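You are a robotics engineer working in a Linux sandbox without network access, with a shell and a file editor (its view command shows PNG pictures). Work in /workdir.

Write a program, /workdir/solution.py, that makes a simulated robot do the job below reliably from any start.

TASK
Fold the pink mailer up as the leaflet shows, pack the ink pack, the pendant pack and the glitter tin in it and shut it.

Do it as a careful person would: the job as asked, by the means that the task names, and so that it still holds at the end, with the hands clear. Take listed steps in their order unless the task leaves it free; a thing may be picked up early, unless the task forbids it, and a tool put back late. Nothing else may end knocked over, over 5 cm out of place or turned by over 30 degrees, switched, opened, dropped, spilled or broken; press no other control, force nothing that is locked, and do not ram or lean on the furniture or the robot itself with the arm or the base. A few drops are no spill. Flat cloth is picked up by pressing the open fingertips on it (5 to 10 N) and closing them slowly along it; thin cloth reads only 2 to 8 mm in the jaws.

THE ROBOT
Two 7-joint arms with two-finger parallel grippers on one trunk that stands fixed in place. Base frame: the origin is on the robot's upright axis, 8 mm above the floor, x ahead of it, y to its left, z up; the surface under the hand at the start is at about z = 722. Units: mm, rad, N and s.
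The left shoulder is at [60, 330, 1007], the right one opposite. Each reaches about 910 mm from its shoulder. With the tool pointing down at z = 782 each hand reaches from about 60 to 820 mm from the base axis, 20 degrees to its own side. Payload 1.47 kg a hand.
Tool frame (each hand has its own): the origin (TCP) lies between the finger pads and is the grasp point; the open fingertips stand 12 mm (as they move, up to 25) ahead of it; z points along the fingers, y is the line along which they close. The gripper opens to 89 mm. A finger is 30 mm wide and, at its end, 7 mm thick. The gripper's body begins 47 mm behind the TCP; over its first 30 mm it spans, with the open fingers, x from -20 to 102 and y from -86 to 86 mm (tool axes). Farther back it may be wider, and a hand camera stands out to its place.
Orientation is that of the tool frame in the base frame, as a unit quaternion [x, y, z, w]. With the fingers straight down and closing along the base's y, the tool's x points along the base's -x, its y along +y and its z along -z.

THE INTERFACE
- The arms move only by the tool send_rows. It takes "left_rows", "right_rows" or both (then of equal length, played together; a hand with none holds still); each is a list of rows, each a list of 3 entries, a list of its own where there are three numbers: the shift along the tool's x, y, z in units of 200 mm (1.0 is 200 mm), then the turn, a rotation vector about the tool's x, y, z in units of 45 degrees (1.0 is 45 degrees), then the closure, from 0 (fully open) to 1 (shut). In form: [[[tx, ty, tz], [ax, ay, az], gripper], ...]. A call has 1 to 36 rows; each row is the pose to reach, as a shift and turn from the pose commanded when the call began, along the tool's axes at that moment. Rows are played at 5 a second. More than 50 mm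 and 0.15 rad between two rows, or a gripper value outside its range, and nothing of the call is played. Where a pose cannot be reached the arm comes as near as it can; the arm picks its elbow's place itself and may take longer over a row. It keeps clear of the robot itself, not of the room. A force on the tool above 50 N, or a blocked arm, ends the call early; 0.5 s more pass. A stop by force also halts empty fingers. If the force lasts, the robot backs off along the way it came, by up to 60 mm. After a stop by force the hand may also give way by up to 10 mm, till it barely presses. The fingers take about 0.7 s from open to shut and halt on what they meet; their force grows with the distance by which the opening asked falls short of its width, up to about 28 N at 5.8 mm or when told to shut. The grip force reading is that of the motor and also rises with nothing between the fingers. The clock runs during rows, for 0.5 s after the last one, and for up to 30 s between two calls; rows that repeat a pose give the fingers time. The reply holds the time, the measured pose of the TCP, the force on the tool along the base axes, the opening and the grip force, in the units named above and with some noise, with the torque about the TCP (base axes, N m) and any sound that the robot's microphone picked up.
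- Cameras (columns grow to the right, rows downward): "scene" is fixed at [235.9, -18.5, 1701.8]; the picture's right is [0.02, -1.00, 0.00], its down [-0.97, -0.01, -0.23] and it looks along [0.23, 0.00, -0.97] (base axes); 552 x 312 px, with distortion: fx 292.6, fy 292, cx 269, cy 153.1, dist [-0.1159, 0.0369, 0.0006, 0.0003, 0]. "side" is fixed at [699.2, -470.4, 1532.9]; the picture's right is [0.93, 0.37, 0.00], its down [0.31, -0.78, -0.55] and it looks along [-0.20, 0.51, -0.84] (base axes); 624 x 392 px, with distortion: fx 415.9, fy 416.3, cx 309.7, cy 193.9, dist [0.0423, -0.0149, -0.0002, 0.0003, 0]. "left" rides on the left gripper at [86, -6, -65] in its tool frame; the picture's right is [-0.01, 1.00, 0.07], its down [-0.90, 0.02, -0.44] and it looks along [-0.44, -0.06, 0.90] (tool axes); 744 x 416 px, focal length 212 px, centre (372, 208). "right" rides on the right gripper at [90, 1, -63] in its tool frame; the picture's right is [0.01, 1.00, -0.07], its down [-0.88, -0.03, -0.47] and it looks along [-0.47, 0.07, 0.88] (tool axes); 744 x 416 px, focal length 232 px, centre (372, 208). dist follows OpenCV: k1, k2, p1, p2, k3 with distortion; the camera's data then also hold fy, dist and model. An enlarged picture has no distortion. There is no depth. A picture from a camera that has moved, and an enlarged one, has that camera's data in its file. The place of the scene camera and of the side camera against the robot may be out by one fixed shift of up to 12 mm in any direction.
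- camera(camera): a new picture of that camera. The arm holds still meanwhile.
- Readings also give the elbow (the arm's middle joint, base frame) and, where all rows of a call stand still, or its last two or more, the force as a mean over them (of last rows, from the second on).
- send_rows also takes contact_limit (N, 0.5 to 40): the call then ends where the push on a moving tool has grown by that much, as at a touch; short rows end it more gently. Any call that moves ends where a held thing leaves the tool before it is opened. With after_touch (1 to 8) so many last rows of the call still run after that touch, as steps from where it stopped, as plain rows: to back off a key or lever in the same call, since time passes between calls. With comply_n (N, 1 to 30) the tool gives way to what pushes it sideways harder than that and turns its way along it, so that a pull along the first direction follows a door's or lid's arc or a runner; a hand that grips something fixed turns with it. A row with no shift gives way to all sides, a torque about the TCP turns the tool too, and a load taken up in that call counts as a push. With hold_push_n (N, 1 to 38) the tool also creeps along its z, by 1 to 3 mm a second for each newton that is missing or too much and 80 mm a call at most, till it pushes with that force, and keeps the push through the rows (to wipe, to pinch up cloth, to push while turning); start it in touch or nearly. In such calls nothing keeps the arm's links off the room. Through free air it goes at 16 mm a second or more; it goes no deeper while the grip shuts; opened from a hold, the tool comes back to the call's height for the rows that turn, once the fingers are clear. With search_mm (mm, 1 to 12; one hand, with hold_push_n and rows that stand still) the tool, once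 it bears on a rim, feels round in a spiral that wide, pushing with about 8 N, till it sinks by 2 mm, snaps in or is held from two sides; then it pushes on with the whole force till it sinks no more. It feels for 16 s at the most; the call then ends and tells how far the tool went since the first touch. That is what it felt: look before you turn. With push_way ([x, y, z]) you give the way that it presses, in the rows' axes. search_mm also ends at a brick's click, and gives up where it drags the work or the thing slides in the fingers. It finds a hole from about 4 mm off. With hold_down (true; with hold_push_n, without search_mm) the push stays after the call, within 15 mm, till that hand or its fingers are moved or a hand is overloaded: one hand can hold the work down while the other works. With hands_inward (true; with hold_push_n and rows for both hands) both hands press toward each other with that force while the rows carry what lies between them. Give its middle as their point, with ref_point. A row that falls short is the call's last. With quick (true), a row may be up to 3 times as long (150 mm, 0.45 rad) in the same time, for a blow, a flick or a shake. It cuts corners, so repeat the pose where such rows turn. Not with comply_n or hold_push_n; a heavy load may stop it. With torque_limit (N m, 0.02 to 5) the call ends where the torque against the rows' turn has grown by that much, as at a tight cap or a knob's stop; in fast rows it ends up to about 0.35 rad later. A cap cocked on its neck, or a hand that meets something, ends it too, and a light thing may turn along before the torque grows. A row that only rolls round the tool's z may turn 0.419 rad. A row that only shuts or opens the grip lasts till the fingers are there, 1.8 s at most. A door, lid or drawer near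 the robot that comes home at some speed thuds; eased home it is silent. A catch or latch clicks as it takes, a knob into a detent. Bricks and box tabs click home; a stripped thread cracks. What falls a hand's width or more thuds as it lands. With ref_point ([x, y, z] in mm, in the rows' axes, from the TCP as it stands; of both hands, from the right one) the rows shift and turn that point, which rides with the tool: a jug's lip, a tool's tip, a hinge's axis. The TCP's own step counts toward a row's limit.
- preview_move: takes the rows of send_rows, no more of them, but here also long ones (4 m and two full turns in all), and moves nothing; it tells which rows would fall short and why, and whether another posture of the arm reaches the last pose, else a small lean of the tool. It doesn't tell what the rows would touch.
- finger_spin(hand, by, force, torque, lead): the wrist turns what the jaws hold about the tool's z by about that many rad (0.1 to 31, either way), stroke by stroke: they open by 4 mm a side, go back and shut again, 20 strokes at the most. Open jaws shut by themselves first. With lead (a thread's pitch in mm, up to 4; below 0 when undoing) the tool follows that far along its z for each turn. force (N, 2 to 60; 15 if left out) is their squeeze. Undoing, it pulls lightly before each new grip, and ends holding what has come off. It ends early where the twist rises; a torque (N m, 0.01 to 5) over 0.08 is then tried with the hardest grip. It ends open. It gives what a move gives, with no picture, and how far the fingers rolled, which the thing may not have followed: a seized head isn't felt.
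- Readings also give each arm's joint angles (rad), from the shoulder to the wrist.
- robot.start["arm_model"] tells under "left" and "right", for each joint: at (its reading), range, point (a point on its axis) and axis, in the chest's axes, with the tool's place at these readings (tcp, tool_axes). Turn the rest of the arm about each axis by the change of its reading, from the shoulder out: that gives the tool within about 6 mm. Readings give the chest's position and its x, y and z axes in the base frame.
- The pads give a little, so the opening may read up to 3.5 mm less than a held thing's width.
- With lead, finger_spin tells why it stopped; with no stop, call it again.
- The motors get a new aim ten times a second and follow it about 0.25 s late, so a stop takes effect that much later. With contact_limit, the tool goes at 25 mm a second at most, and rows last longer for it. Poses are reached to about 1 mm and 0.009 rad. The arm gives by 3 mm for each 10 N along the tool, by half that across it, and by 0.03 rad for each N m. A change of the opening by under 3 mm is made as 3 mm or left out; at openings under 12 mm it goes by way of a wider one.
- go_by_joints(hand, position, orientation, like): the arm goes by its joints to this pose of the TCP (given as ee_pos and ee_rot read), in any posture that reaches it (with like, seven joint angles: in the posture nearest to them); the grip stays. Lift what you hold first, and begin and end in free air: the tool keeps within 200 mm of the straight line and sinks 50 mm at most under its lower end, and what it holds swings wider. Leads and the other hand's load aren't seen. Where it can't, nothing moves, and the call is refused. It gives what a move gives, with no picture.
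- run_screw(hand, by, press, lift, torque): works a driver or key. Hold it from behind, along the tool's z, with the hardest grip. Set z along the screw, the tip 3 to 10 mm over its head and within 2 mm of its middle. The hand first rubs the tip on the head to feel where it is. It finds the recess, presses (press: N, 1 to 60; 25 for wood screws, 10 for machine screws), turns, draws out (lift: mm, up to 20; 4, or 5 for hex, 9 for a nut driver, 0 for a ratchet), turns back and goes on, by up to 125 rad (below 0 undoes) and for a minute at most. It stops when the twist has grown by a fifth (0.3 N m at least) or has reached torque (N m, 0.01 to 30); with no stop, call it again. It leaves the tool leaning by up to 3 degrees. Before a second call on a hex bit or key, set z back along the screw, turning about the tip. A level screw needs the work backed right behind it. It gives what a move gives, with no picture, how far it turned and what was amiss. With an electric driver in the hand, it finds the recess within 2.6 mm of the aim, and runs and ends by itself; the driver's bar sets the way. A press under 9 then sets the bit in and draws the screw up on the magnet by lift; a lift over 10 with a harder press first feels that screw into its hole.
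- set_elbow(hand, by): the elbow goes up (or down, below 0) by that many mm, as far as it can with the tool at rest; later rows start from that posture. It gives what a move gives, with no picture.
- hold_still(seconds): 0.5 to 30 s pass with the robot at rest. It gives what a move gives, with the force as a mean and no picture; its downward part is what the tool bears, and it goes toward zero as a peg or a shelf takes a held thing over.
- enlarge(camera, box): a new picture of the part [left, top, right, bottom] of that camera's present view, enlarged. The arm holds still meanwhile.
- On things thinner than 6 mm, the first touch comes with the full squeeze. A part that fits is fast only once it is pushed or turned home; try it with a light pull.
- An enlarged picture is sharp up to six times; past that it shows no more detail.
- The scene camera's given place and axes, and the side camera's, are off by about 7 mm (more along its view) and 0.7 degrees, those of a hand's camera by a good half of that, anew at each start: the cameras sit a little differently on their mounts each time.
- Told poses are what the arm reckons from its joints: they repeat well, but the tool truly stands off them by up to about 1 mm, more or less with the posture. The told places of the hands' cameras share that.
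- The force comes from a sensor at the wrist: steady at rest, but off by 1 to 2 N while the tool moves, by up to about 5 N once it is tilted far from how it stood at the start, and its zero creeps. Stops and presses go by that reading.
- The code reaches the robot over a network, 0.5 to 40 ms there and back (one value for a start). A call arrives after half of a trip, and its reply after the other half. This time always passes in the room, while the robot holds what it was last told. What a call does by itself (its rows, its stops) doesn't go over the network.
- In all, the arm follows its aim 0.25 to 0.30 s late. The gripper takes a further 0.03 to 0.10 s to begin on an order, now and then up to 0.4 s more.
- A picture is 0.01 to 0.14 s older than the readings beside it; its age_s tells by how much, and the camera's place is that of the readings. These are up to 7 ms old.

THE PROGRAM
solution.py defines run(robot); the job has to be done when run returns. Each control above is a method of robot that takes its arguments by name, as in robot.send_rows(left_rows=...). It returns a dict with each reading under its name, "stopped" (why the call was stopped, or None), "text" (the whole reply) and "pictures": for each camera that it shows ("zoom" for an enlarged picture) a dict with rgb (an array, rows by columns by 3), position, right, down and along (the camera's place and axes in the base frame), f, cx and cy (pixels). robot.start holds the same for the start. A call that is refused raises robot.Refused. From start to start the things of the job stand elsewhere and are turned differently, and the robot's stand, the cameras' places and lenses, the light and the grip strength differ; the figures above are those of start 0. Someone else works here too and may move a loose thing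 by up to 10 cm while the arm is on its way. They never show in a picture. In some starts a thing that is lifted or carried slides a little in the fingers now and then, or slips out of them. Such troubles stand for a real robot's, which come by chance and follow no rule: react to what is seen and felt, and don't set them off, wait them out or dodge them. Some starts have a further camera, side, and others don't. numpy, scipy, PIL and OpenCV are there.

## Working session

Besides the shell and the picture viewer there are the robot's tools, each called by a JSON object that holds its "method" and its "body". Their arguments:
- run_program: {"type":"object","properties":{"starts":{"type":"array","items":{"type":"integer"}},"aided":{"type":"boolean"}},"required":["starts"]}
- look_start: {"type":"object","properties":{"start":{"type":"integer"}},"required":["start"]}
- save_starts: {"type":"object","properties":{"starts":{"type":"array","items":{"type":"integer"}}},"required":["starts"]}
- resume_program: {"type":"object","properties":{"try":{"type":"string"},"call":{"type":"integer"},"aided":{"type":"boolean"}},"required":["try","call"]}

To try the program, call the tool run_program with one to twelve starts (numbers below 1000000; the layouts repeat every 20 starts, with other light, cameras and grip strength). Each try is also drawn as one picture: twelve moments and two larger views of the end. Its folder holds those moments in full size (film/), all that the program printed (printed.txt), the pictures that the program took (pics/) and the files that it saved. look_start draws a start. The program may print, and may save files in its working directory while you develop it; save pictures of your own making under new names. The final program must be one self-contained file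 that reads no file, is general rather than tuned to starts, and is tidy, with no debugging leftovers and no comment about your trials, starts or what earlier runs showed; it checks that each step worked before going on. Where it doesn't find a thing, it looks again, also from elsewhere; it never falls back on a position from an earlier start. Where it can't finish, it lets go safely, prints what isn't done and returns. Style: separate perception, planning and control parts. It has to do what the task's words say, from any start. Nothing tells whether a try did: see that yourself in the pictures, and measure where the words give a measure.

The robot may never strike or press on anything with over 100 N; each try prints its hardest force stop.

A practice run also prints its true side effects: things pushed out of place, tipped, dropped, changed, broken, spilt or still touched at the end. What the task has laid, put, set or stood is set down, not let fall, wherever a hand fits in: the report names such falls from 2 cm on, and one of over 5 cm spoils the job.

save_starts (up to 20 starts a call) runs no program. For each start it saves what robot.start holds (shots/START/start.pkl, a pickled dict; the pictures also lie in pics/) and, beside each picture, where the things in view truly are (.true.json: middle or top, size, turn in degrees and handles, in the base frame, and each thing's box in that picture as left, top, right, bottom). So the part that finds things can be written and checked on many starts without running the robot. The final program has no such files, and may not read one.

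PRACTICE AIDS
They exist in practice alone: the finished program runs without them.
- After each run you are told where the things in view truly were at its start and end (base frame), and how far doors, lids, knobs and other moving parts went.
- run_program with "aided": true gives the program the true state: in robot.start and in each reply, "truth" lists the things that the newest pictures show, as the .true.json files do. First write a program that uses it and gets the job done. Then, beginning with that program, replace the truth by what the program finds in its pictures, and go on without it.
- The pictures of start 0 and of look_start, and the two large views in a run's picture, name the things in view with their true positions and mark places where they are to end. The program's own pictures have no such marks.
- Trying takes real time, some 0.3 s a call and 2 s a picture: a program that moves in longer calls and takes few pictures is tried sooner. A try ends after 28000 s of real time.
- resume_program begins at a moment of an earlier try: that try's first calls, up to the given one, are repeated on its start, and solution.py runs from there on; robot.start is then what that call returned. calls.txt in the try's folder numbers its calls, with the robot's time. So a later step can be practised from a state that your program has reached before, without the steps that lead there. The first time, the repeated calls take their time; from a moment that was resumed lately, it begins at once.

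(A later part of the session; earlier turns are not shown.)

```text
truly, parts that move: pink mailer left lid wing turns from 90 (shut) to 0 (open) degrees: 0 at the start, -11.5 to 167.6 on the way, 97.4 at the end; pink mailer left back ear turns from 90 (shut) to 0 (open) degrees: 0 at the start, -10.2 to 166.2 on the way, 89.6 at the end; pink mailer right back ear turns from 90 (shut) to 0 (open) degrees: 0 at the start, -10.2 to 165.1 on the way, 89.6 at the end; pink mailer right lid wing turns from 90 (shut) to 0 (open) degrees: 0 at the start, 0 to 163.8 on the way, 97 at the end; pink mailer right inner wall turns from 90 (shut) to 0 (open) degrees: 0 at the start, 0 to 109.2 on the way, 90.4 at the end; pink mailer right wall top turns from 90 (shut) to 0 (open) degrees: 0 at the start, 0 to 92.3 on the way, 89 at the end; pink mailer right outer wall turns from 90 (shut) to 0 (open) degrees: 0 at the start, 0 to 90.4 on the way, 89.6 at the end; pink mailer lid turns from 90 (shut) to 0 (open) degrees: -0 at the start, -1.3 to 90.8 on the way, 90.8 at the end
The mailer is folded, packed and shut.

start 317: the program ran to its end; ended at 43 s after 48 calls; force stops 0; side effects: none; picture: runs/063_start317/film.png
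truly, at the start (base frame, mm): pink mailer middle [429.0, -114.0, 733.0], turned -78.0 degrees; ink pack middle [609.0, -369.0, 740.0], turned -159.0 degrees; pink mailer inside top [432.0, -113.0, 734.0], turned -78.0 degrees; pendant pack middle [710.0, 153.0, 739.0], turned 107.0 degrees; glitter tin middle [482.0, 176.0, 740.0], turned 16.0 degrees; pink mailer right wall top middle [466.0, -295.0, 733.0], turned to 0.0 degrees (shut 90.0, open 0.0); pink mailer right inner wall middle [473.0, -331.0, 733.0], turned to 0.0 degrees (shut 90.0, open 0.0); pink mailer right outer wall middle [458.0, -258.0, 733.0], turned to 0.0 degrees (shut 90.0, open 0.0); pink mailer right front ear middle [355.0, -274.0, 733.0], turned to -0.0 degrees (shut 90.0, open 0.0); pink mailer left inner wall middle [384.0, 103.0, 733.0], turned to 0.0 degrees (shut 90.0, open 0.0); pink mailer left wall top middle [391.0, 67.0, 733.0], turned to 0.0 degrees (shut 90.0, open 0.0); pink mailer left back ear middle [502.0, 46.0, 733.0], turned to 0.0 degrees (shut 90.0, open 0.0); pink mailer left outer wall middle [399.0, 31.0, 733.0], turned to 0.0 degrees (shut 90.0, open 0.0); pink mailer right back ear middle [559.0, -233.0, 733.0], turned to 0.0 degrees (shut 90.0, open 0.0); pink mailer front wall middle [325.0, -135.0, 733.0], turned to 0.0 degrees (shut 90.0, open 0.0); pink mailer left lid wing middle [610.0, 54.0, 733.0], turned to 0.0 degrees (shut 90.0, open 0.0)
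truly, at the end (base frame, mm): pink mailer middle [429.0, -114.0, 733.0], turned -78.0 degrees; ink pack middle [609.0, -369.0, 740.0], turned -159.0 degrees; pink mailer inside top [432.0, -113.0, 734.0], turned -78.0 degrees; pendant pack middle [710.0, 153.0, 739.0], turned 107.0 degrees; glitter tin middle [482.0, 176.0, 740.0], turned 16.0 degrees; pink mailer left lid wing middle [610.0, 54.0, 733.0], turned to 0.0 degrees (shut 90.0, open 0.0); pink mailer left back ear middle [502.0, 46.0, 733.0], turned to 0.0 degrees (shut 90.0, open 0.0); pink mailer left front ear middle [298.0, 5.0, 733.0], turned to -0.0 degrees (shut 90.0, open 0.0); pink mailer front wall middle [325.0, -135.0, 733.0], turned to 0.0 degrees (shut 90.0, open 0.0); pink mailer tuck flap middle [732.0, -52.0, 733.0], turned to -0.0 degrees (shut 90.0, open 0.0); mailer leaflet middle [940.0, -5.0, 864.0], turned -84.0 degrees; pink mailer lid middle [634.0, -72.0, 733.0], turned to -0.0 degrees (shut 90.0, open 0.0); pink mailer left outer wall middle [399.0, 31.0, 733.0], turned to 0.0 degrees (shut 90.0, open 0.0); pink mailer left wall top middle [391.0, 67.0, 733.0], turned to 0.0 degrees (shut 90.0, open 0.0); pink mailer left inner wall middle [384.0, 103.0, 733.0], turned to 0.0 degrees (shut 90.0, open 0.0); pink mailer back wall middle [532.0, -93.0, 733.0], turned to -0.0 degrees (shut 90.0, open 0.0)
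truly, parts that move: pink mailer right wall top turns from 90 (shut) to 0 (open) degrees: 0 at the start, 0 to 0 on the way, 0 at the end; pink mailer right inner wall turns from 90 (shut) to 0 (open) degrees: 0 at the start, 0 to 0 on the way, 0 at the end; pink mailer right outer wall turns from 90 (shut) to 0 (open) degrees: 0 at the start, 0 to 0 on the way, 0 at the end; pink mailer right front ear turns from 90 (shut) to 0 (open) degrees: -0 at the start, -0 to -0 on the way, -0 at the end; pink mailer left inner wall turns from 90 (shut) to 0 (open) degrees: 0 at the start, 0 to 0 on the way, 0 at the end; pink mailer left wall top turns from 90 (shut) to 0 (open) degrees: 0 at the start, 0 to 0 on the way, 0 at the end; pink mailer left back ear turns from 90 (shut) to 0 (open) degrees: 0 at the start, 0 to 0 on the way, 0 at the end; pink mailer left outer wall turns from 90 (shut) to 0 (open) degrees: 0 at the start, 0 to 0 on the way, 0 at the end
Stopped while finding the blank: left hand out of reach, approached as far as the arm can: row 1 (row 1: the arm is stretched; short by 8.0 mm and 0.017 rad).
Not done: finding the blank, raising the front wall, creasing the back wall, raising the back wall, folding the ears in, raising the side walls, locking the first side wall, locking the second side wall, packing the things, bending the flap and the wings, shutting the lid
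```

```bash
cd /workdir; md5sum solution.py; ls runs/063_start317 runs/063_start317/pics; cat runs/063_start317/printed.txt; cat runs/063_start317/calls.txt | cut -c1-200
```

```text
03c2cc63f91901b1b938a4e3d4e56222  solution.py
runs/063_start317:
calls.txt
film
film.png
pics
printed.txt
solution.py

runs/063_start317/pics:
000_left.json
000_left.png
000_right.json
000_right.png
000_scene.json
000_scene.png
000_side.json
000_side.png
001_zoom.json
001_zoom.png
002_zoom.json
002_zoom.png
006_zoom.json
006_zoom.png
008_zoom.json
008_zoom.png
009_zoom.json
009_zoom.png
010_zoom.json
010_zoom.png
012_zoom.json
012_zoom.png
013_zoom.json
013_zoom.png
014_zoom.json
014_zoom.png
015_zoom.json
015_zoom.png
018_zoom.json
018_zoom.png
019_zoom.json
019_zoom.png
020_zoom.json
020_zoom.png
022_zoom.json
022_zoom.png
023_zoom.json
023_zoom.png
024_zoom.json
024_zoom.png
026_zoom.json
026_zoom.png
027_zoom.json
027_zoom.png
028_zoom.json
028_zoom.png
029_zoom.json
029_zoom.png
Stopped while finding the blank: left hand out of reach, approached as far as the arm can: row 1 (row 1: the arm is stretched; short by 8.0 mm and 0.017 rad).
Not done: finding the blank, raising the front wall, creasing the back wall, raising the back wall, folding the ears in, raising the side walls, locking the first side wall, locking the second side wall, packing the things, bending the flap and the wings, shutting the lid
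1 0.0 s enlarge
2 0.1 s enlarge
3 4.1 s go_by_joints
4 8.1 s go_by_joints
5 8.1 s enlarge
6 9.4 s send_rows
7 9.4 s enlarge
8 9.4 s enlarge
9 9.4 s enlarge
10 11.8 s send_rows
11 11.8 s enlarge
12 11.8 s enlarge
13 11.8 s enlarge
14 12.0 s enlarge
15 16.9 s send_rows
16 16.9 s enlarge
17 16.9 s enlarge
18 17.0 s enlarge
19 19.5 s send_rows
20 19.5 s enlarge
21 19.5 s enlarge
22 19.5 s enlarge
23 21.8 s send_rows
24 21.8 s enlarge
25 21.8 s enlarge
26 21.9 s enlarge
27 22.1 s enlarge
28 24.5 s send_rows
29 25.3 s set_elbow
30 26.2 s send_rows
31 27.1 s set_elbow
32 28.0 s send_rows
33 29.0 s set_elbow
34 29.8 s send_rows
35 30.6 s set_elbow
36 31.5 s send_rows
37 32.4 s send_rows
38 33.1 s send_rows
39 34.0 s set_elbow
40 34.7 s send_rows
41 35.5 s set_elbow
42 36.3 s send_rows
43 37.2 s set_elbow
44 37.9 s send_rows
45 39.0 s set_elbow
46 39.7 s send_rows
47 40.6 s send_rows
48 42.7 s send_rows
```

```bash
cd /workdir; wc -l src/*.py; cat src/50_job.py
```

```text
   66 src/00_base.py
  155 src/10_model.py
  323 src/20_perception.py
  287 src/30_planning.py
  240 src/40_control.py
  568 src/50_job.py
 1639 total
# ======================================================================== the job

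class Job:
    """The leaflet's steps. The lid points to the first hand's side, the front edge to the second's."""

    def __init__(self, robot):
        self.robot, self.rig = robot, Rig(robot)
        self.cameras = {name: Camera(name) for name in ("scene",) + HANDS}
        self.first, self.second = self.rig.hands.values()
        self.locked = set()      # the creases that can't move any more

    def stages(self):
        return [("finding the blank", self.survey),
                ("raising the front wall", self.raise_front_wall),
                ("creasing the back wall", self.crease_back_wall),
                ("raising the back wall", self.raise_back_wall),
                ("folding the ears in", self.fold_ears),
                ("raising the side walls", self.raise_side_walls),
                ("locking the first side wall", self.lock_first_side),
                ("locking the second side wall", self.lock_second_side),
                ("packing the things", self.pack_things),
                ("bending the flap and the wings", self.bend_lid_flaps),
                ("shutting the lid", self.shut_lid)]

    # -------------------------------------------------------------------- looking

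    @property
    def mailer(self):
        return self.rig.frame

    def view(self, name, points=None):
        """A new picture; with points, of the part that shows them."""
        whole = self.robot.start["pictures"][name]
        size = vec(*np.shape(whole["rgb"])[1::-1])
        box = [0, 0, *size]
        if points is not None:
            pixels = View(self.cameras[name], whole).project(points)[0]
            box = [*(pixels.min(0) - 12).clip(0, size - 40), *(pixels.max(0) + 12).clip(40, size)]
        picture = self.robot.enlarge(camera=name, box=[int(edge) for edge in box])["pictures"]["zoom"]
        return View(self.cameras[name], picture, self.rig.bodies())

    def views(self, expected=None):
        outlines = self.mailer.outlines() + self.mailer.bent(expected or {}).outlines()
        return [self.view("scene", np.vstack(outlines))] + [self.view(name) for name in HANDS]

    def look(self, expected=None):
        """Finds the mailer anew; tells how its creases stand."""
        expected = expected or {}
        views = self.views(expected)
        found = track(views, self.mailer, expected, self.locked)
        if confidence(views, found) < 0.5:
            views.append(self.view("scene"))
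            rough = sweep_for_mailer(views[-1], self.mailer.bent(expected), 130, self.mailer.yaw + steps(-36, 36, 3))[1]
            again = track(views, Mailer(rough.origin, rough.yaw, self.mailer.bends), expected, self.locked)
            found = max(found, again, key=lambda mailer: confidence(views, mailer))
            if confidence(views, found) < 0.25:
                raise Trouble("the cameras don't show the mailer as it should stand")
        self.rig.frame = found
        return found.bends

    def insist(self, action, failure, tries=3):
        """Repeats an action till it tells that it worked."""
        if not any(action() for _ in range(tries)):
            raise Trouble(failure)

    def both(self, *poses):
        self.rig.move({self.first: poses, self.second: poses}, step=45, swing=8.5)

    def slide_mailer(self, hand, grip, forward, twist=0):
        self.rig.frame = Mailer(self.mailer.world(forward * U), self.mailer.yaw + twist, self.mailer.bends)
        hand.go(grip, step=6, swing=2)

    # -------------------------------------------------------------------- 1: the flat blank

    def survey(self):
        views = self.find_blank()
        if self.mailer.local(np.zeros(3))[1] < 0:
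            self.first, self.second = self.second, self.first
        probe, holder = standing(15, 20, lean(90)), self.first
        self.rig.move({holder.other: rolling(0, -180), holder: [moved(probe, w=w) for w in (150, 80, 25)]}, 45, 8.5)
        if not holder.touch(moved(probe, w=-20), 4):
            raise Trouble("the table is not where the cameras show it")
        height = holder.reached.tip[2] - CARD
        self.rig.frame = calibrate(views, Mailer(self.mailer.origin + W * height, self.mailer.yaw), 0.05)
        holder.rise(40)

    def find_blank(self):
        """Gives views of the blank from several places; looks again if they don't agree on it."""
        self.rig.frame = Mailer((self.first.aim.tip + self.second.aim.tip) / 2 - W * 270, 0)
        views = [self.view(name) for name in HANDS]
        for hand in self.rig.hands.values():
            hand.take_posture(hand.about_trunk(STANDBY))
        for _ in range(3):
            self.glimpse_blank(self.view("scene"))
            self.both(moved(resting(0), w=50))
            middle = [self.view(name) for name in self.cameras]
            self.both(resting())
            views += middle + [self.view(name) for name in self.cameras]
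            if self.glimpse_blank(views[-3]):
                views.append(self.view("scene", np.vstack(self.mailer.outlines())))
                learn_colours([views[-4], *middle[1:]], self.mailer)
                found = calibrate(views, self.mailer, 30)
                if min(confidence([view], found) for view in views[2:]) > 0.4:
                    self.rig.frame = found
                    return views
            self.both(*(moved(pose, w=50) for pose in rolling(70, -60)))
            views = [self.view(name) for name in HANDS]
        raise Trouble("the cameras don't show the blank")

    def glimpse_blank(self, view):
        score, seen = sweep_for_mailer(view, self.mailer, 300, steps(-60, 60, 2))
        if score > 0.1:
            self.rig.frame = seen
        return score > 0.1

    # -------------------------------------------------------------------- 2: front and back walls

    def pin(self, hand, pose, force, brace=0):
        """Holds the card down, and again if it has been moved meanwhile."""
        def attempt():
            hand.pin(pose, force, brace)
            self.look()
            if np.linalg.norm(hand.reached.tip - pose.tip) < 12:
                return True
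            hand.rise(90)
            return False
        self.insist(attempt, "the card could not be held down")

    def raise_front_wall(self):
        hand, helper = self.second, self.first
        self.pin(helper, standing(15, 20, lean(90, 22), OPEN), 32, 4)
        hand.go(edge_pose(-1, -10, 50, 0, 0))
        self.look()
        self.insist(lambda: self.lift_front_edge(hand), "the front edge could not be lifted", 5)
        hand.go(moved(hand.pose, v=70, w=50), *rolling(-180, 0), swing=8.5)
        helper.rise(30)
        helper.go(moved(helper.pose, w=60), resting(0))
        hand, helper = helper, hand
        self.pin(helper, standing(35, 68, lean(90, 25)), 32, 4)
        self.insist(lambda: self.push_front_wall(hand), "the front wall does not stay up")
        hand.go(moved(hand.pose, u=-5, v=15, w=50), at(-50, 170, 140, lean(0, 10, 5)))
        helper.rise(100)
        self.both(resting())

    def lift_front_edge(self, hand):
        start = edge_pose(-1, -4, -2.5, -2, 4)
        hand.go(moved(start, w=28), moved(start, w=6))
        hand.go(start, step=2)
        pose = start
        while -hand.force[0] < 7 + 0.5 * max(0, hand.force[2]) and pose.tip[0] < start.tip[0] + 18:
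            pose = moved(pose, u=1.5, w=-0.5 * (hand.force[2] < 5))
            hand.go(pose, step=1)
        edge = hand.reached.tip[0] - start.tip[0] - 4
        drag, slip, rise = edge_lift(edge, pose.tip[0] - hand.reached.tip[0])
        hand.go(*drag, *slip, step=2, swing=1.8)
        hand.go(*rise, step=5)
        hand.go(*(moved(pose, u=-3) for pose in rise[::-2]), edge_pose(1, -8, 8, 0, 0), edge_pose(1, -12, 50, 0, 0))
        return self.look({"front": 21})["front"] > 14

    def push_front_wall(self, hand):
        path = [front_wall_push(angle) for angle in steps(max(14, self.mailer.bends["front"] - 8), 148, 8)]
        hand.go(moved(path[0], u=-18, w=70), moved(path[0], u=-18, w=20), moved(path[0], u=-16), moved(path[0], u=-16))
        hand.go(*path, step=9)
        hand.go(*(front_wall_push(angle) for angle in steps(140, 50, 15)))
        return self.look({"front": 80, "left front ear": -9, "right front ear": -9})["front"] > 62

    def grip_front_wall(self, hand):
        def attempt():
            floor = self.mailer.bends["floor"]
            grip = floor_swing(floor)
            hand.go(*around_front_wall(self.mailer.bends["front"], floor))
            hand.go(moved(grip, u=-1.5, gap=18), *[grip] * 3, moved(grip, w=-2))
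            self.look({"front": 90 - floor * (1 - GRIP_TILT)})
            if hand.grips_card and hand.reached.gap < 2 * CARD and np.linalg.norm(hand.reached.tip - grip.tip) < 12:
                return True
            self.leave_front_wall(hand)
            return False
        self.insist(attempt, "the front wall could not be gripped")

    def regrip_front_wall(self, hand):
        """After a slip."""
        hand.back_off(44, 70)
        hand.go(resting())
        self.rig.frame = find_fallen(self.views({"floor": 45, "back": 45}), self.mailer)
        self.look({"front": 70})
        self.grip_front_wall(hand)

    def leave_front_wall(self, hand, rests_at=71):
        hand.go(*[moved(hand.pose, u=-2, gap=44)] * 2)
        hand.go(*around_front_wall(rests_at, self.mailer.bends["floor"])[::-1])
        self.look({"front": rests_at})

    def crease_back_wall(self):
        hand, helper = self.second, self.first

        def attempt():
            self.pin(helper, standing(108, 60, lean(90, 20, -12)), 28)
            if not hand.grips_card:
                self.grip_front_wall(hand)
            self.swing_floor(hand, 82)
            self.swing_floor(hand, 40)
            helper.rise(30)
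            helper.go(at(120, 90, 100, helper.pose.axes), at(120, 250, 170, helper.pose.axes), resting())
            self.swing_floor(hand, 0)
            return self.look({"back": 27})["back"] > 12
        self.insist(attempt, "the back wall does not take a crease", 2)
        distance = self.mailer.origin[0]
        self.slide_mailer(hand, FRONT_GRIP, np.clip(np.clip(distance, *WORKING_DISTANCE) - distance, -70, 25))
        self.leave_front_wall(hand)

    def swing_floor(self, hand, goal):
        def attempt():
            if not hand.grips_card:
                self.regrip_front_wall(hand)
            return hand.carry(*(floor_swing(angle) for angle in steps(self.mailer.bends["floor"], goal, 5)))
        self.insist(attempt, "the front wall keeps slipping from the jaws", 4)
        self.rig.frame = self.mailer.bent({"floor": goal, "back": goal, "front": 90 - goal * (1 - GRIP_TILT)})

    def raise_back_wall(self):
        hand, helper = self.first, self.second
        hold = standing(0, 215, lean(90, 25), OPEN)
        helper.go(at(-60, 100, 125, hold.axes), moved(hold, w=115))
        self.pin(helper, hold, 20)

        def attempt():
            slope = self.mailer.bends["back"] + 0.65 * self.mailer.bends["lid"]
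            path = [lid_sweep(angle) for angle in steps(slope, 161, 4)]
            hand.go(moved(path[0], u=30, v=60, back=90), moved(path[0], u=20, back=60), moved(path[0], u=18))
            hand.go(*path, step=16)
            hand.go(*(lid_sweep(angle) for angle in steps(150, 56, 7)))
            hand.go(moved(hand.pose, v=70, back=60), resting())
            return self.look({"back": 67, "lid": 0})["back"] > 58
        self.insist(attempt, "the back wall does not stay up")
        helper.rise(115)

    # -------------------------------------------------------------------- 3: ears

    def fold_ears(self):
        for hand in (self.first, self.second):
            self.grip_front_wall(hand.other)
            self.face_robot(hand.other)
            self.fold_ears_by(hand)
            if hand is self.first:
                self.leave_front_wall(self.second)
                self.second.go(at(0, 220, 130, lean(90, 25)))

    def face_robot(self, hand):
        """Turns the mailer by its gripped front wall till both arms have room at its sides."""
        excess = self.mailer.yaw - np.clip(self.mailer.yaw, -WORKING_YAW, WORKING_YAW)
        if abs(excess) > 2:
            self.slide_mailer(hand, FRONT_GRIP, 0, -excess)
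            hand.go(FRONT_HOLD)
            hand.other.go(resting())
            self.look()

    def fold_ears_by(self, hand):
        self.insist(lambda: self.fold_back_ear(hand), "a back ear does not stay in")
        self.insist(lambda: self.fold_front_ear(hand), "a front ear does not stay in")

    def fold_back_ear(self, hand):
        ear = f"{hand.name} back ear"
        path = [back_ear_sweep(angle, self.mailer.bends["back"]) for angle in steps(0, 172, 10)]
        if self.mailer.bends[ear] < 45:
            hand.go(at(125, 240, 130, lean(70, 25), 0), at(125, 200, 80, path[0].axes),
                    at(125, 152, 28, path[0].axes), *path[:4], step=25)
        else:
            hand.go(moved(path[4], back=90))
        hand.go(*path[4:], step=14)
        hand.go(*path[-2:6:-1], step=14)
        hand.go(moved(hand.pose, back=30), at(0, 190, 120, lean(70, 18)))
        return self.look({ear: 86})[ear] > 76

    def fold_front_ear(self, hand):
        ear = f"{hand.name} front ear"
        path = [front_ear_sweep(angle) for angle in steps(self.mailer.bends[ear] - 22, 172, 10)]
        hand.go(moved(path[0], v=10, w=68), path[0])
        hand.go(*path, step=14)
        hand.go(*(front_ear_sweep(angle) for angle in steps(160, 85, 15)), step=14)
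        hand.go(moved(hand.pose, v=20, w=80), at(-10, 190, 140, lean(70, 18)))
        return self.look({ear: 87})[ear] > 76

    # -------------------------------------------------------------------- 4: outer side walls

    def raise_side_walls(self):
        self.crease_side(self.second)
        self.second.go(at(-60, 170, 140, lean(90, 20)))
        self.leave_front_wall(self.first)
        self.first.go(resting())
        self.grip_front_wall(self.second)
        self.crease_side(self.first)

    def crease_side(self, hand):
        helper, wall = hand.other, f"{hand.name} outer"

        def attempt():
            hand.go(at(15, 295, 90, lean(0, 20, -20), 0))
            helper.go(tilted(FRONT_HOLD), step=5, swing=1.5)
            hand.go(moved(UNDER_FLAP, v=45), UNDER_FLAP)
            self.rig.move({helper: [FRONT_HOLD], hand: [side_raise(20)]}, 4, 1.5, contact_limit=16)
            if helper.reached.tip[2] > FRONT_GRIP.tip[2] + 5:      # the mailer has sagged in the jaws
                hand.go(moved(hand.pose, v=45, w=20), resting(0))
                self.leave_front_wall(helper)
                self.grip_front_wall(helper)
                return False
            hand.go(*(side_raise(angle) for angle in steps(24, 95, 4)))
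            hand.go(*(side_raise(angle) for angle in steps(88, 28, 10)), moved(side_raise(28), v=30, w=15),
                    resting(0))
            return self.look({wall: 41})[wall] > 25
        self.insist(attempt, "a side wall does not take a crease", 4)

    # -------------------------------------------------------------------- 5: inner side walls

    def lock_first_side(self):
        hand, helper = self.first, self.second
        self.leave_front_wall(helper)
        helper.go(on_ears(112, OPEN, -10), on_ears(84, OPEN))
        helper.go(*(on_ears(w, ramp(w, (63, 66), (65, 73), (72, OPEN))) for w in (75, 71, 68, 65, 63, 62)), step=1.5)
        helper.press(12)
        self.look({"front": 90, "back": 90})
        self.start_roll(hand)
        helper.go(on_ears(66, 66, -2), step=2)
        self.finish_roll(hand)
        self.grip_side_wall(hand)
        helper.rise(30)
        helper.go(moved(helper.pose, u=-30, w=30, gap=20), at(-30, 220, 150, lean(45, 15, 10)), resting(0, 0))

    def lock_second_side(self):
        self.look({"front": 88, "back": 88})
        self.start_roll(self.second)
        self.finish_roll(self.second)
        self.both(*[moved(SIDE_HOLD, gap=35)] * 2)
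        self.both(OVER_SIDE, resting(0))
        bends = self.look({f"{name} outer": 88 for name in HANDS})
        if min(bends[f"{name} outer"] for name in HANDS) < 82:
            raise Trouble("a side wall does not stay locked")
        self.locked = set(PANELS) - {"floor", *carried_by("lid")}
        self.rig.frame = self.mailer.bent(dict.fromkeys(self.locked, 89.5))

    def start_roll(self, hand):
        first = max(12, self.mailer.bends[f"{hand.name} outer"] - 12)
        hand.go(at(15, 275, 110, lean(0, 20, -20), 0), moved(side_raise(first), v=20, w=10), side_raise(first))
        hand.go(*(side_raise(angle) for angle in steps(first, 90, 7)))
        hand.go(*(side_roll(angle) for angle in steps(10, 60, 5)), step=4, swing=2)

    def finish_roll(self, hand):
        self.rig.clicks = 0
        hand.go(*(side_roll(angle) for angle in steps(70, 175, 5)), step=4, swing=2)
        clicked = any(self.seat_inner_wall(hand) for _ in range(3))
        self.rig.frame = self.mailer.bent({f"{hand.name} {name}": 90 for name in ("outer", "ledge", "inner")})
        if self.look()[f"{hand.name} outer"] < 84 and not clicked:
            raise Trouble("an inner wall's tabs do not stay in their slots")

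    def seat_inner_wall(self, hand):
        """Tells whether both tabs have clicked into their slots."""
        self.insist(lambda: self.pinch_side_wall(hand), "an inner wall's tabs do not reach their slots", 6)
        if hand.reached.gap < SIDE_WALL - 2:
            raise Trouble("an inner wall has not rolled over")
        hand.go(*[moved(side_pinch(SIDE_WALL, 13), w=0.5)] * 2)
        hand.go(moved(SIDE_GRIP, gap=13), step=4)
        hand.go(*[moved(SIDE_GRIP, gap=10)] * 3)
        hand.touch(moved(SIDE_GRIP, w=-21, gap=10), 28)      # the palm presses the wall home
        hand.go(moved(SIDE_GRIP, w=-6, gap=10), *[moved(SIDE_GRIP, gap=35)] * 2)
        return self.rig.clicks >= 2

    @staticmethod
    def pinch_side_wall(hand):
        hand.go(*(side_pinch(width, 0) for width in (20, 13, 11, 11)))
        if hand.reached.gap < 11:
            return True
        hand.go(*(side_pinch(width, width) for width in (30, 36, 36)))
        return False

    @staticmethod
    def grip_side_wall(hand):
        hand.go(moved(SIDE_HOLD, gap=35), moved(SIDE_HOLD, gap=15), SIDE_HOLD, SIDE_HOLD)
        if not 6 < hand.reached.gap < 13:
            raise Trouble("the side wall could not be gripped")

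    # -------------------------------------------------------------------- packing

    def pack_things(self):
        for thing in THINGS:
            is_in = False
            for attempt in range(8):
                table, sightings = self.find_things(thing)
                seen = sightings.pop(thing, None)
                if self.mailer.contains(seen.foot) if seen else is_in:
                    break
                if not seen or attempt == 7:
                    raise Trouble(f"the {thing.name} could not be " + ("packed" if seen else "found"))
                is_in = self.pack(thing, seen, sightings, table)

    def find_things(self, wanted):
        """Looks from one place after another till the wanted thing shows; gives the table's view and all sightings."""
        views = []
        for hand in self.rig.hands.values():
            hand.unwind()
        for lookout in LOOKOUTS:
            self.both(lookout)
            if not views:
                self.look()
            views.append(self.view("scene", self.mailer.world(raised(rectangle(-150, 560, -480, 450), 0))))
            views += [self.view(name) for name in HANDS]
            sightings = {thing: spot_thing(views, thing, self.mailer.world((120, 0, 0)), 450, 3) for thing in THINGS}
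            if sightings[wanted].score >= SURE:
                break
        if lookout is not LOOKOUTS[0]:
            self.both(*LOOKOUTS[1::-1])
        return views[0], {thing: seen for thing, seen in sightings.items() if seen.score >= SURE}

    def pack(self, thing, seen, others, table):
        hand = self.rig.hands["left" if self.mailer.local(seen.foot)[1] > 0 else "right"]
        neighbours = [(hand.locate(other)[0], np.hypot(kind.length, kind.width) / 2) for kind, other in others.items()]
        roll, forward = choose_grasp(thing, *hand.locate(seen), hand.shoulder, BLANK.bent(self.mailer.bends),
                                     neighbours, lambda points: table.clutter(self.mailer.world(points @ hand.mirror)))
        is_in = (self.pick_up(hand, thing, seen, roll, forward) and self.bring_alongside(hand, thing, forward)
                 and self.set_in(hand, thing))
        u, _, w = hand.pose.tip
        hand.go(moved(hand.pose, w=(OVER_WINGS if u > FLOOR_U else 120) - w), resting(0, OPEN))
        return is_in

    def pick_up(self, hand, thing, seen, roll, forward):
        place = hand.locate(seen)[0]
        turning = turning_place(place[0])
        hand.go(holding(*turning, OVER_WINGS, 0, OPEN),
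                *(holding(*turning, 120, angle) for angle in steps(0, roll, 60)),
                over_thing(thing, place, 55, roll, forward))
        for height in (22, 0):
            before, seen = seen, spot_thing([self.view(hand.name)], thing, seen.foot, 60, 1)
            if seen.score < SURE or np.linalg.norm(seen.foot - before.foot) > 8 + height:
                break
            place, yaw = hand.locate(seen)
            roll += wrap(yaw - roll, thing.period) * (thing.period > 45)
            if hand.touch(over_thing(thing, place, height, roll, forward, thing.width + 24), 5):
                break
        else:
            hand.go(*(moved(hand.pose, gap=gap) for gap in (thing.width + 8, *[thing.width - 12] * 3)))
        hand.go(holding(*hand.pose.tip[:2], 28, roll, forward=forward), step=15)
        hand.go(*(holding(*turning, 28, angle, forward=forward) for angle in steps(roll, 0, 60)))
        return hand.is_holding

    def bring_alongside(self, hand, thing, forward):
        """Carries the thing to the mailer's side; sets it down if it doesn't lie right in the jaws for packing."""
        hand.go(holding(20, LANE, 28, forward=forward), holding(-20, 215, 28, forward=forward))
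        if forward == CARRY_LEAN:
            self.look()
            foot = hand.to_base(at(BERTHS[thing.name].overhang - 20, 215, 28, hand.pose.axes)).tip
            seen = spot_thing([self.view(hand.name)], thing, foot, 40, 1)
            if np.linalg.norm(seen.foot - foot) < 12 and abs(hand.reached.gap - thing.width) < 8:
                return True
        hand.set_down()
        hand.go(moved(hand.pose, w=40))
        return False

    def set_in(self, hand, thing):
        berth = BERTHS[thing.name]
        v = berth.side * SIDE[hand.name] * (BERTH_V - thing.width / 2)
        hand.go(holding(-26, 200, 40), holding(-26, 175, 86), holding(-26, v, 86),
                holding(berth.u, v, 60), holding(berth.u, v, 32))
        is_held = hand.is_holding
        if is_held:
            hand.set_down()
            if berth.pushed_back:
                hand.go(on_floor(-50, v, None), *[on_floor(-50, v, 24)] * 3, step=6)
                self.insist(lambda: self.push_back(hand, v), f"the {thing.name} does not slide to the back")
            hand.go(holding(berth.u, v, 6), holding(berth.u, v, 28), step=15)
        hand.go(holding(-26, v, 40), holding(-28, v, 100))
        return is_held

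    def push_back(self, hand, v):
        """Tells whether the fingers got to the end of the push, as they don't if the mailer slides along."""
        hand.go(on_floor(-10, v, 24), step=6)
        self.look()
        return hand.reached.tip[0] > -15

    # -------------------------------------------------------------------- 6: tuck flap and wings

    def bend_lid_flaps(self):
        hand, helper = self.second, self.first
        self.look()
        helper.go(OVER_SIDE)
        self.grip_side_wall(helper)
        self.slide_mailer(helper, SIDE_HOLD, 30, -np.clip(self.mailer.yaw, -24, 24))      # makes room for both arms
        self.insist(lambda: self.bend_flap(hand), "the tuck flap does not take a crease")
        self.insist(lambda: self.sweep_wing(hand), "a wing does not take a crease")
        self.insist(lambda: self.square_wing(hand), "a wing does not stay square")
        helper.go(*[moved(SIDE_HOLD, gap=35)] * 2)
        helper.go(OVER_SIDE, at(-20, 210, 150, lean(45, 30, 10)))
        self.grip_front_wall(hand)
        self.insist(lambda: self.sweep_wing(helper), "a wing does not take a crease")

    def bend_flap(self, hand):
        hand.go(at(0, 220, 200, lean(45, 30, 10)), moved(flap_fork(0, 36), back=110))
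        bends = self.look()
        first, lid = bends["flap"], 180 - bends["back"] - bends["lid"]
        hand.go(moved(flap_fork(first, 36, lid), back=70), flap_fork(first, 36, lid))
        hand.go(*(flap_fork(angle, 6.2, lid) for angle in [first, first, *steps(first, 132, 5)]))
        hand.go(*(flap_fork(angle, 6.2, lid) for angle in steps(125, 65, 10)), *[flap_fork(65, 36, lid)] * 2)
        hand.go(moved(flap_fork(65, 36, lid), back=130), at(40, 230, 190, lean(90, 55)))
        return self.look({"flap": 67})["flap"] > 50

    def sweep_wing(self, hand):
        wing = f"{hand.name} wing"
        path = [wing_sweep(angle) for angle in steps(-20, 120, 10)]
        hand.go(moved(path[0], v=75, w=25), path[0])
        hand.go(*path, step=9)
        hand.go(at(35, 160, 140, path[-1].axes), at(35, 200, 170, path[-1].axes))
        return self.look({wing: 56})[wing] > 35

    def square_wing(self, hand):
        wing = f"{hand.name} wing"
        self.pinch_wing(hand, 65, 70)
        self.robot.hold_still(seconds=4)
        hand.go(wing_pinch(68, 45, along=70), step=6)
        hand.go(wing_pinch(165, 55, along=70), at(-40, 190, 150, lean(90, 20)))
        return self.look({wing: 95})[wing] > 74

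    @staticmethod
    def pinch_wing(hand, v, along):
        hand.go(*(wing_pinch(depth, 48, along=along) for depth in (175, 160)))
        hand.go(wing_pinch(80, 48, along=along), wing_pinch(v, 45, along=along), step=12)
        hand.go(wing_pinch(v, 25, along=along), *[wing_pinch(v, 12, along=along)] * 2, step=4)

    # -------------------------------------------------------------------- 7: the lid

    def shut_lid(self):
        hand, carrier = self.second, self.first

        def carried(slope):
            return wing_pinch(73, 12, slope)

        self.pinch_wing(carrier, 73, 86)
        self.rig.frame = self.mailer.bent({f"{carrier.name} wing": 172})
        self.leave_front_wall(hand, 89)
        hand.go(at(-60, 200, 240, lean(90, 15), OPEN))
        carrier.go(*(carried(slope) for slope in steps(90, 40, 5)), step=9)
        self.look({"lid": 50})
        start = flap_tuck(40, 50, OPEN)
        hand.go(moved(start, w=50), start)
        hand.go(*(flap_tuck(40, bend, ramp(bend, (67, OPEN), (113, 76))) for bend in steps(60, 113, 10)), step=4)
        slopes = steps(38, 21, 2)
        self.rig.move({hand: [flap_tuck(slope, 113, 76) for slope in slopes],
                       carrier: [carried(slope) for slope in slopes]})
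        carrier.go(*[wing_pinch(73, 16, 21)] * 3)
        carrier.go(wing_pinch(150, 16, 21, 110), step=10)
        hand.go(lid_press(20, 62, 84), lid_press(10, 68, OPEN), lid_press(3, 72, OPEN), step=3)
        hand.touch(moved(lid_press(0, 72, OPEN), w=-8), 15)
        hand.rise(70)
        self.rig.move({hand: [resting()], carrier: [moved(carrier.pose, v=70, w=120)]})
        self.rig.frame = self.mailer.bent({"flap": 89, f"{carrier.name} wing": 100})
        if self.look({"lid": 91})["lid"] < 85:
            raise Trouble("the lid does not stay shut")


def run(robot):
    job = Job(robot)
    stages = job.stages()
    for index, (name, stage) in enumerate(stages):
        try:
            stage()
        except (Trouble, robot.Refused) as trouble:
            for hand in job.rig.hands.values():
                with suppress(Trouble, robot.Refused):
                    hand.withdraw()
            print(f"Stopped while {name}: {trouble}.")
            print("Not done:", ", ".join(name for name, _ in stages[index:]))
            return
    print("The mailer is folded, packed and shut.")
```

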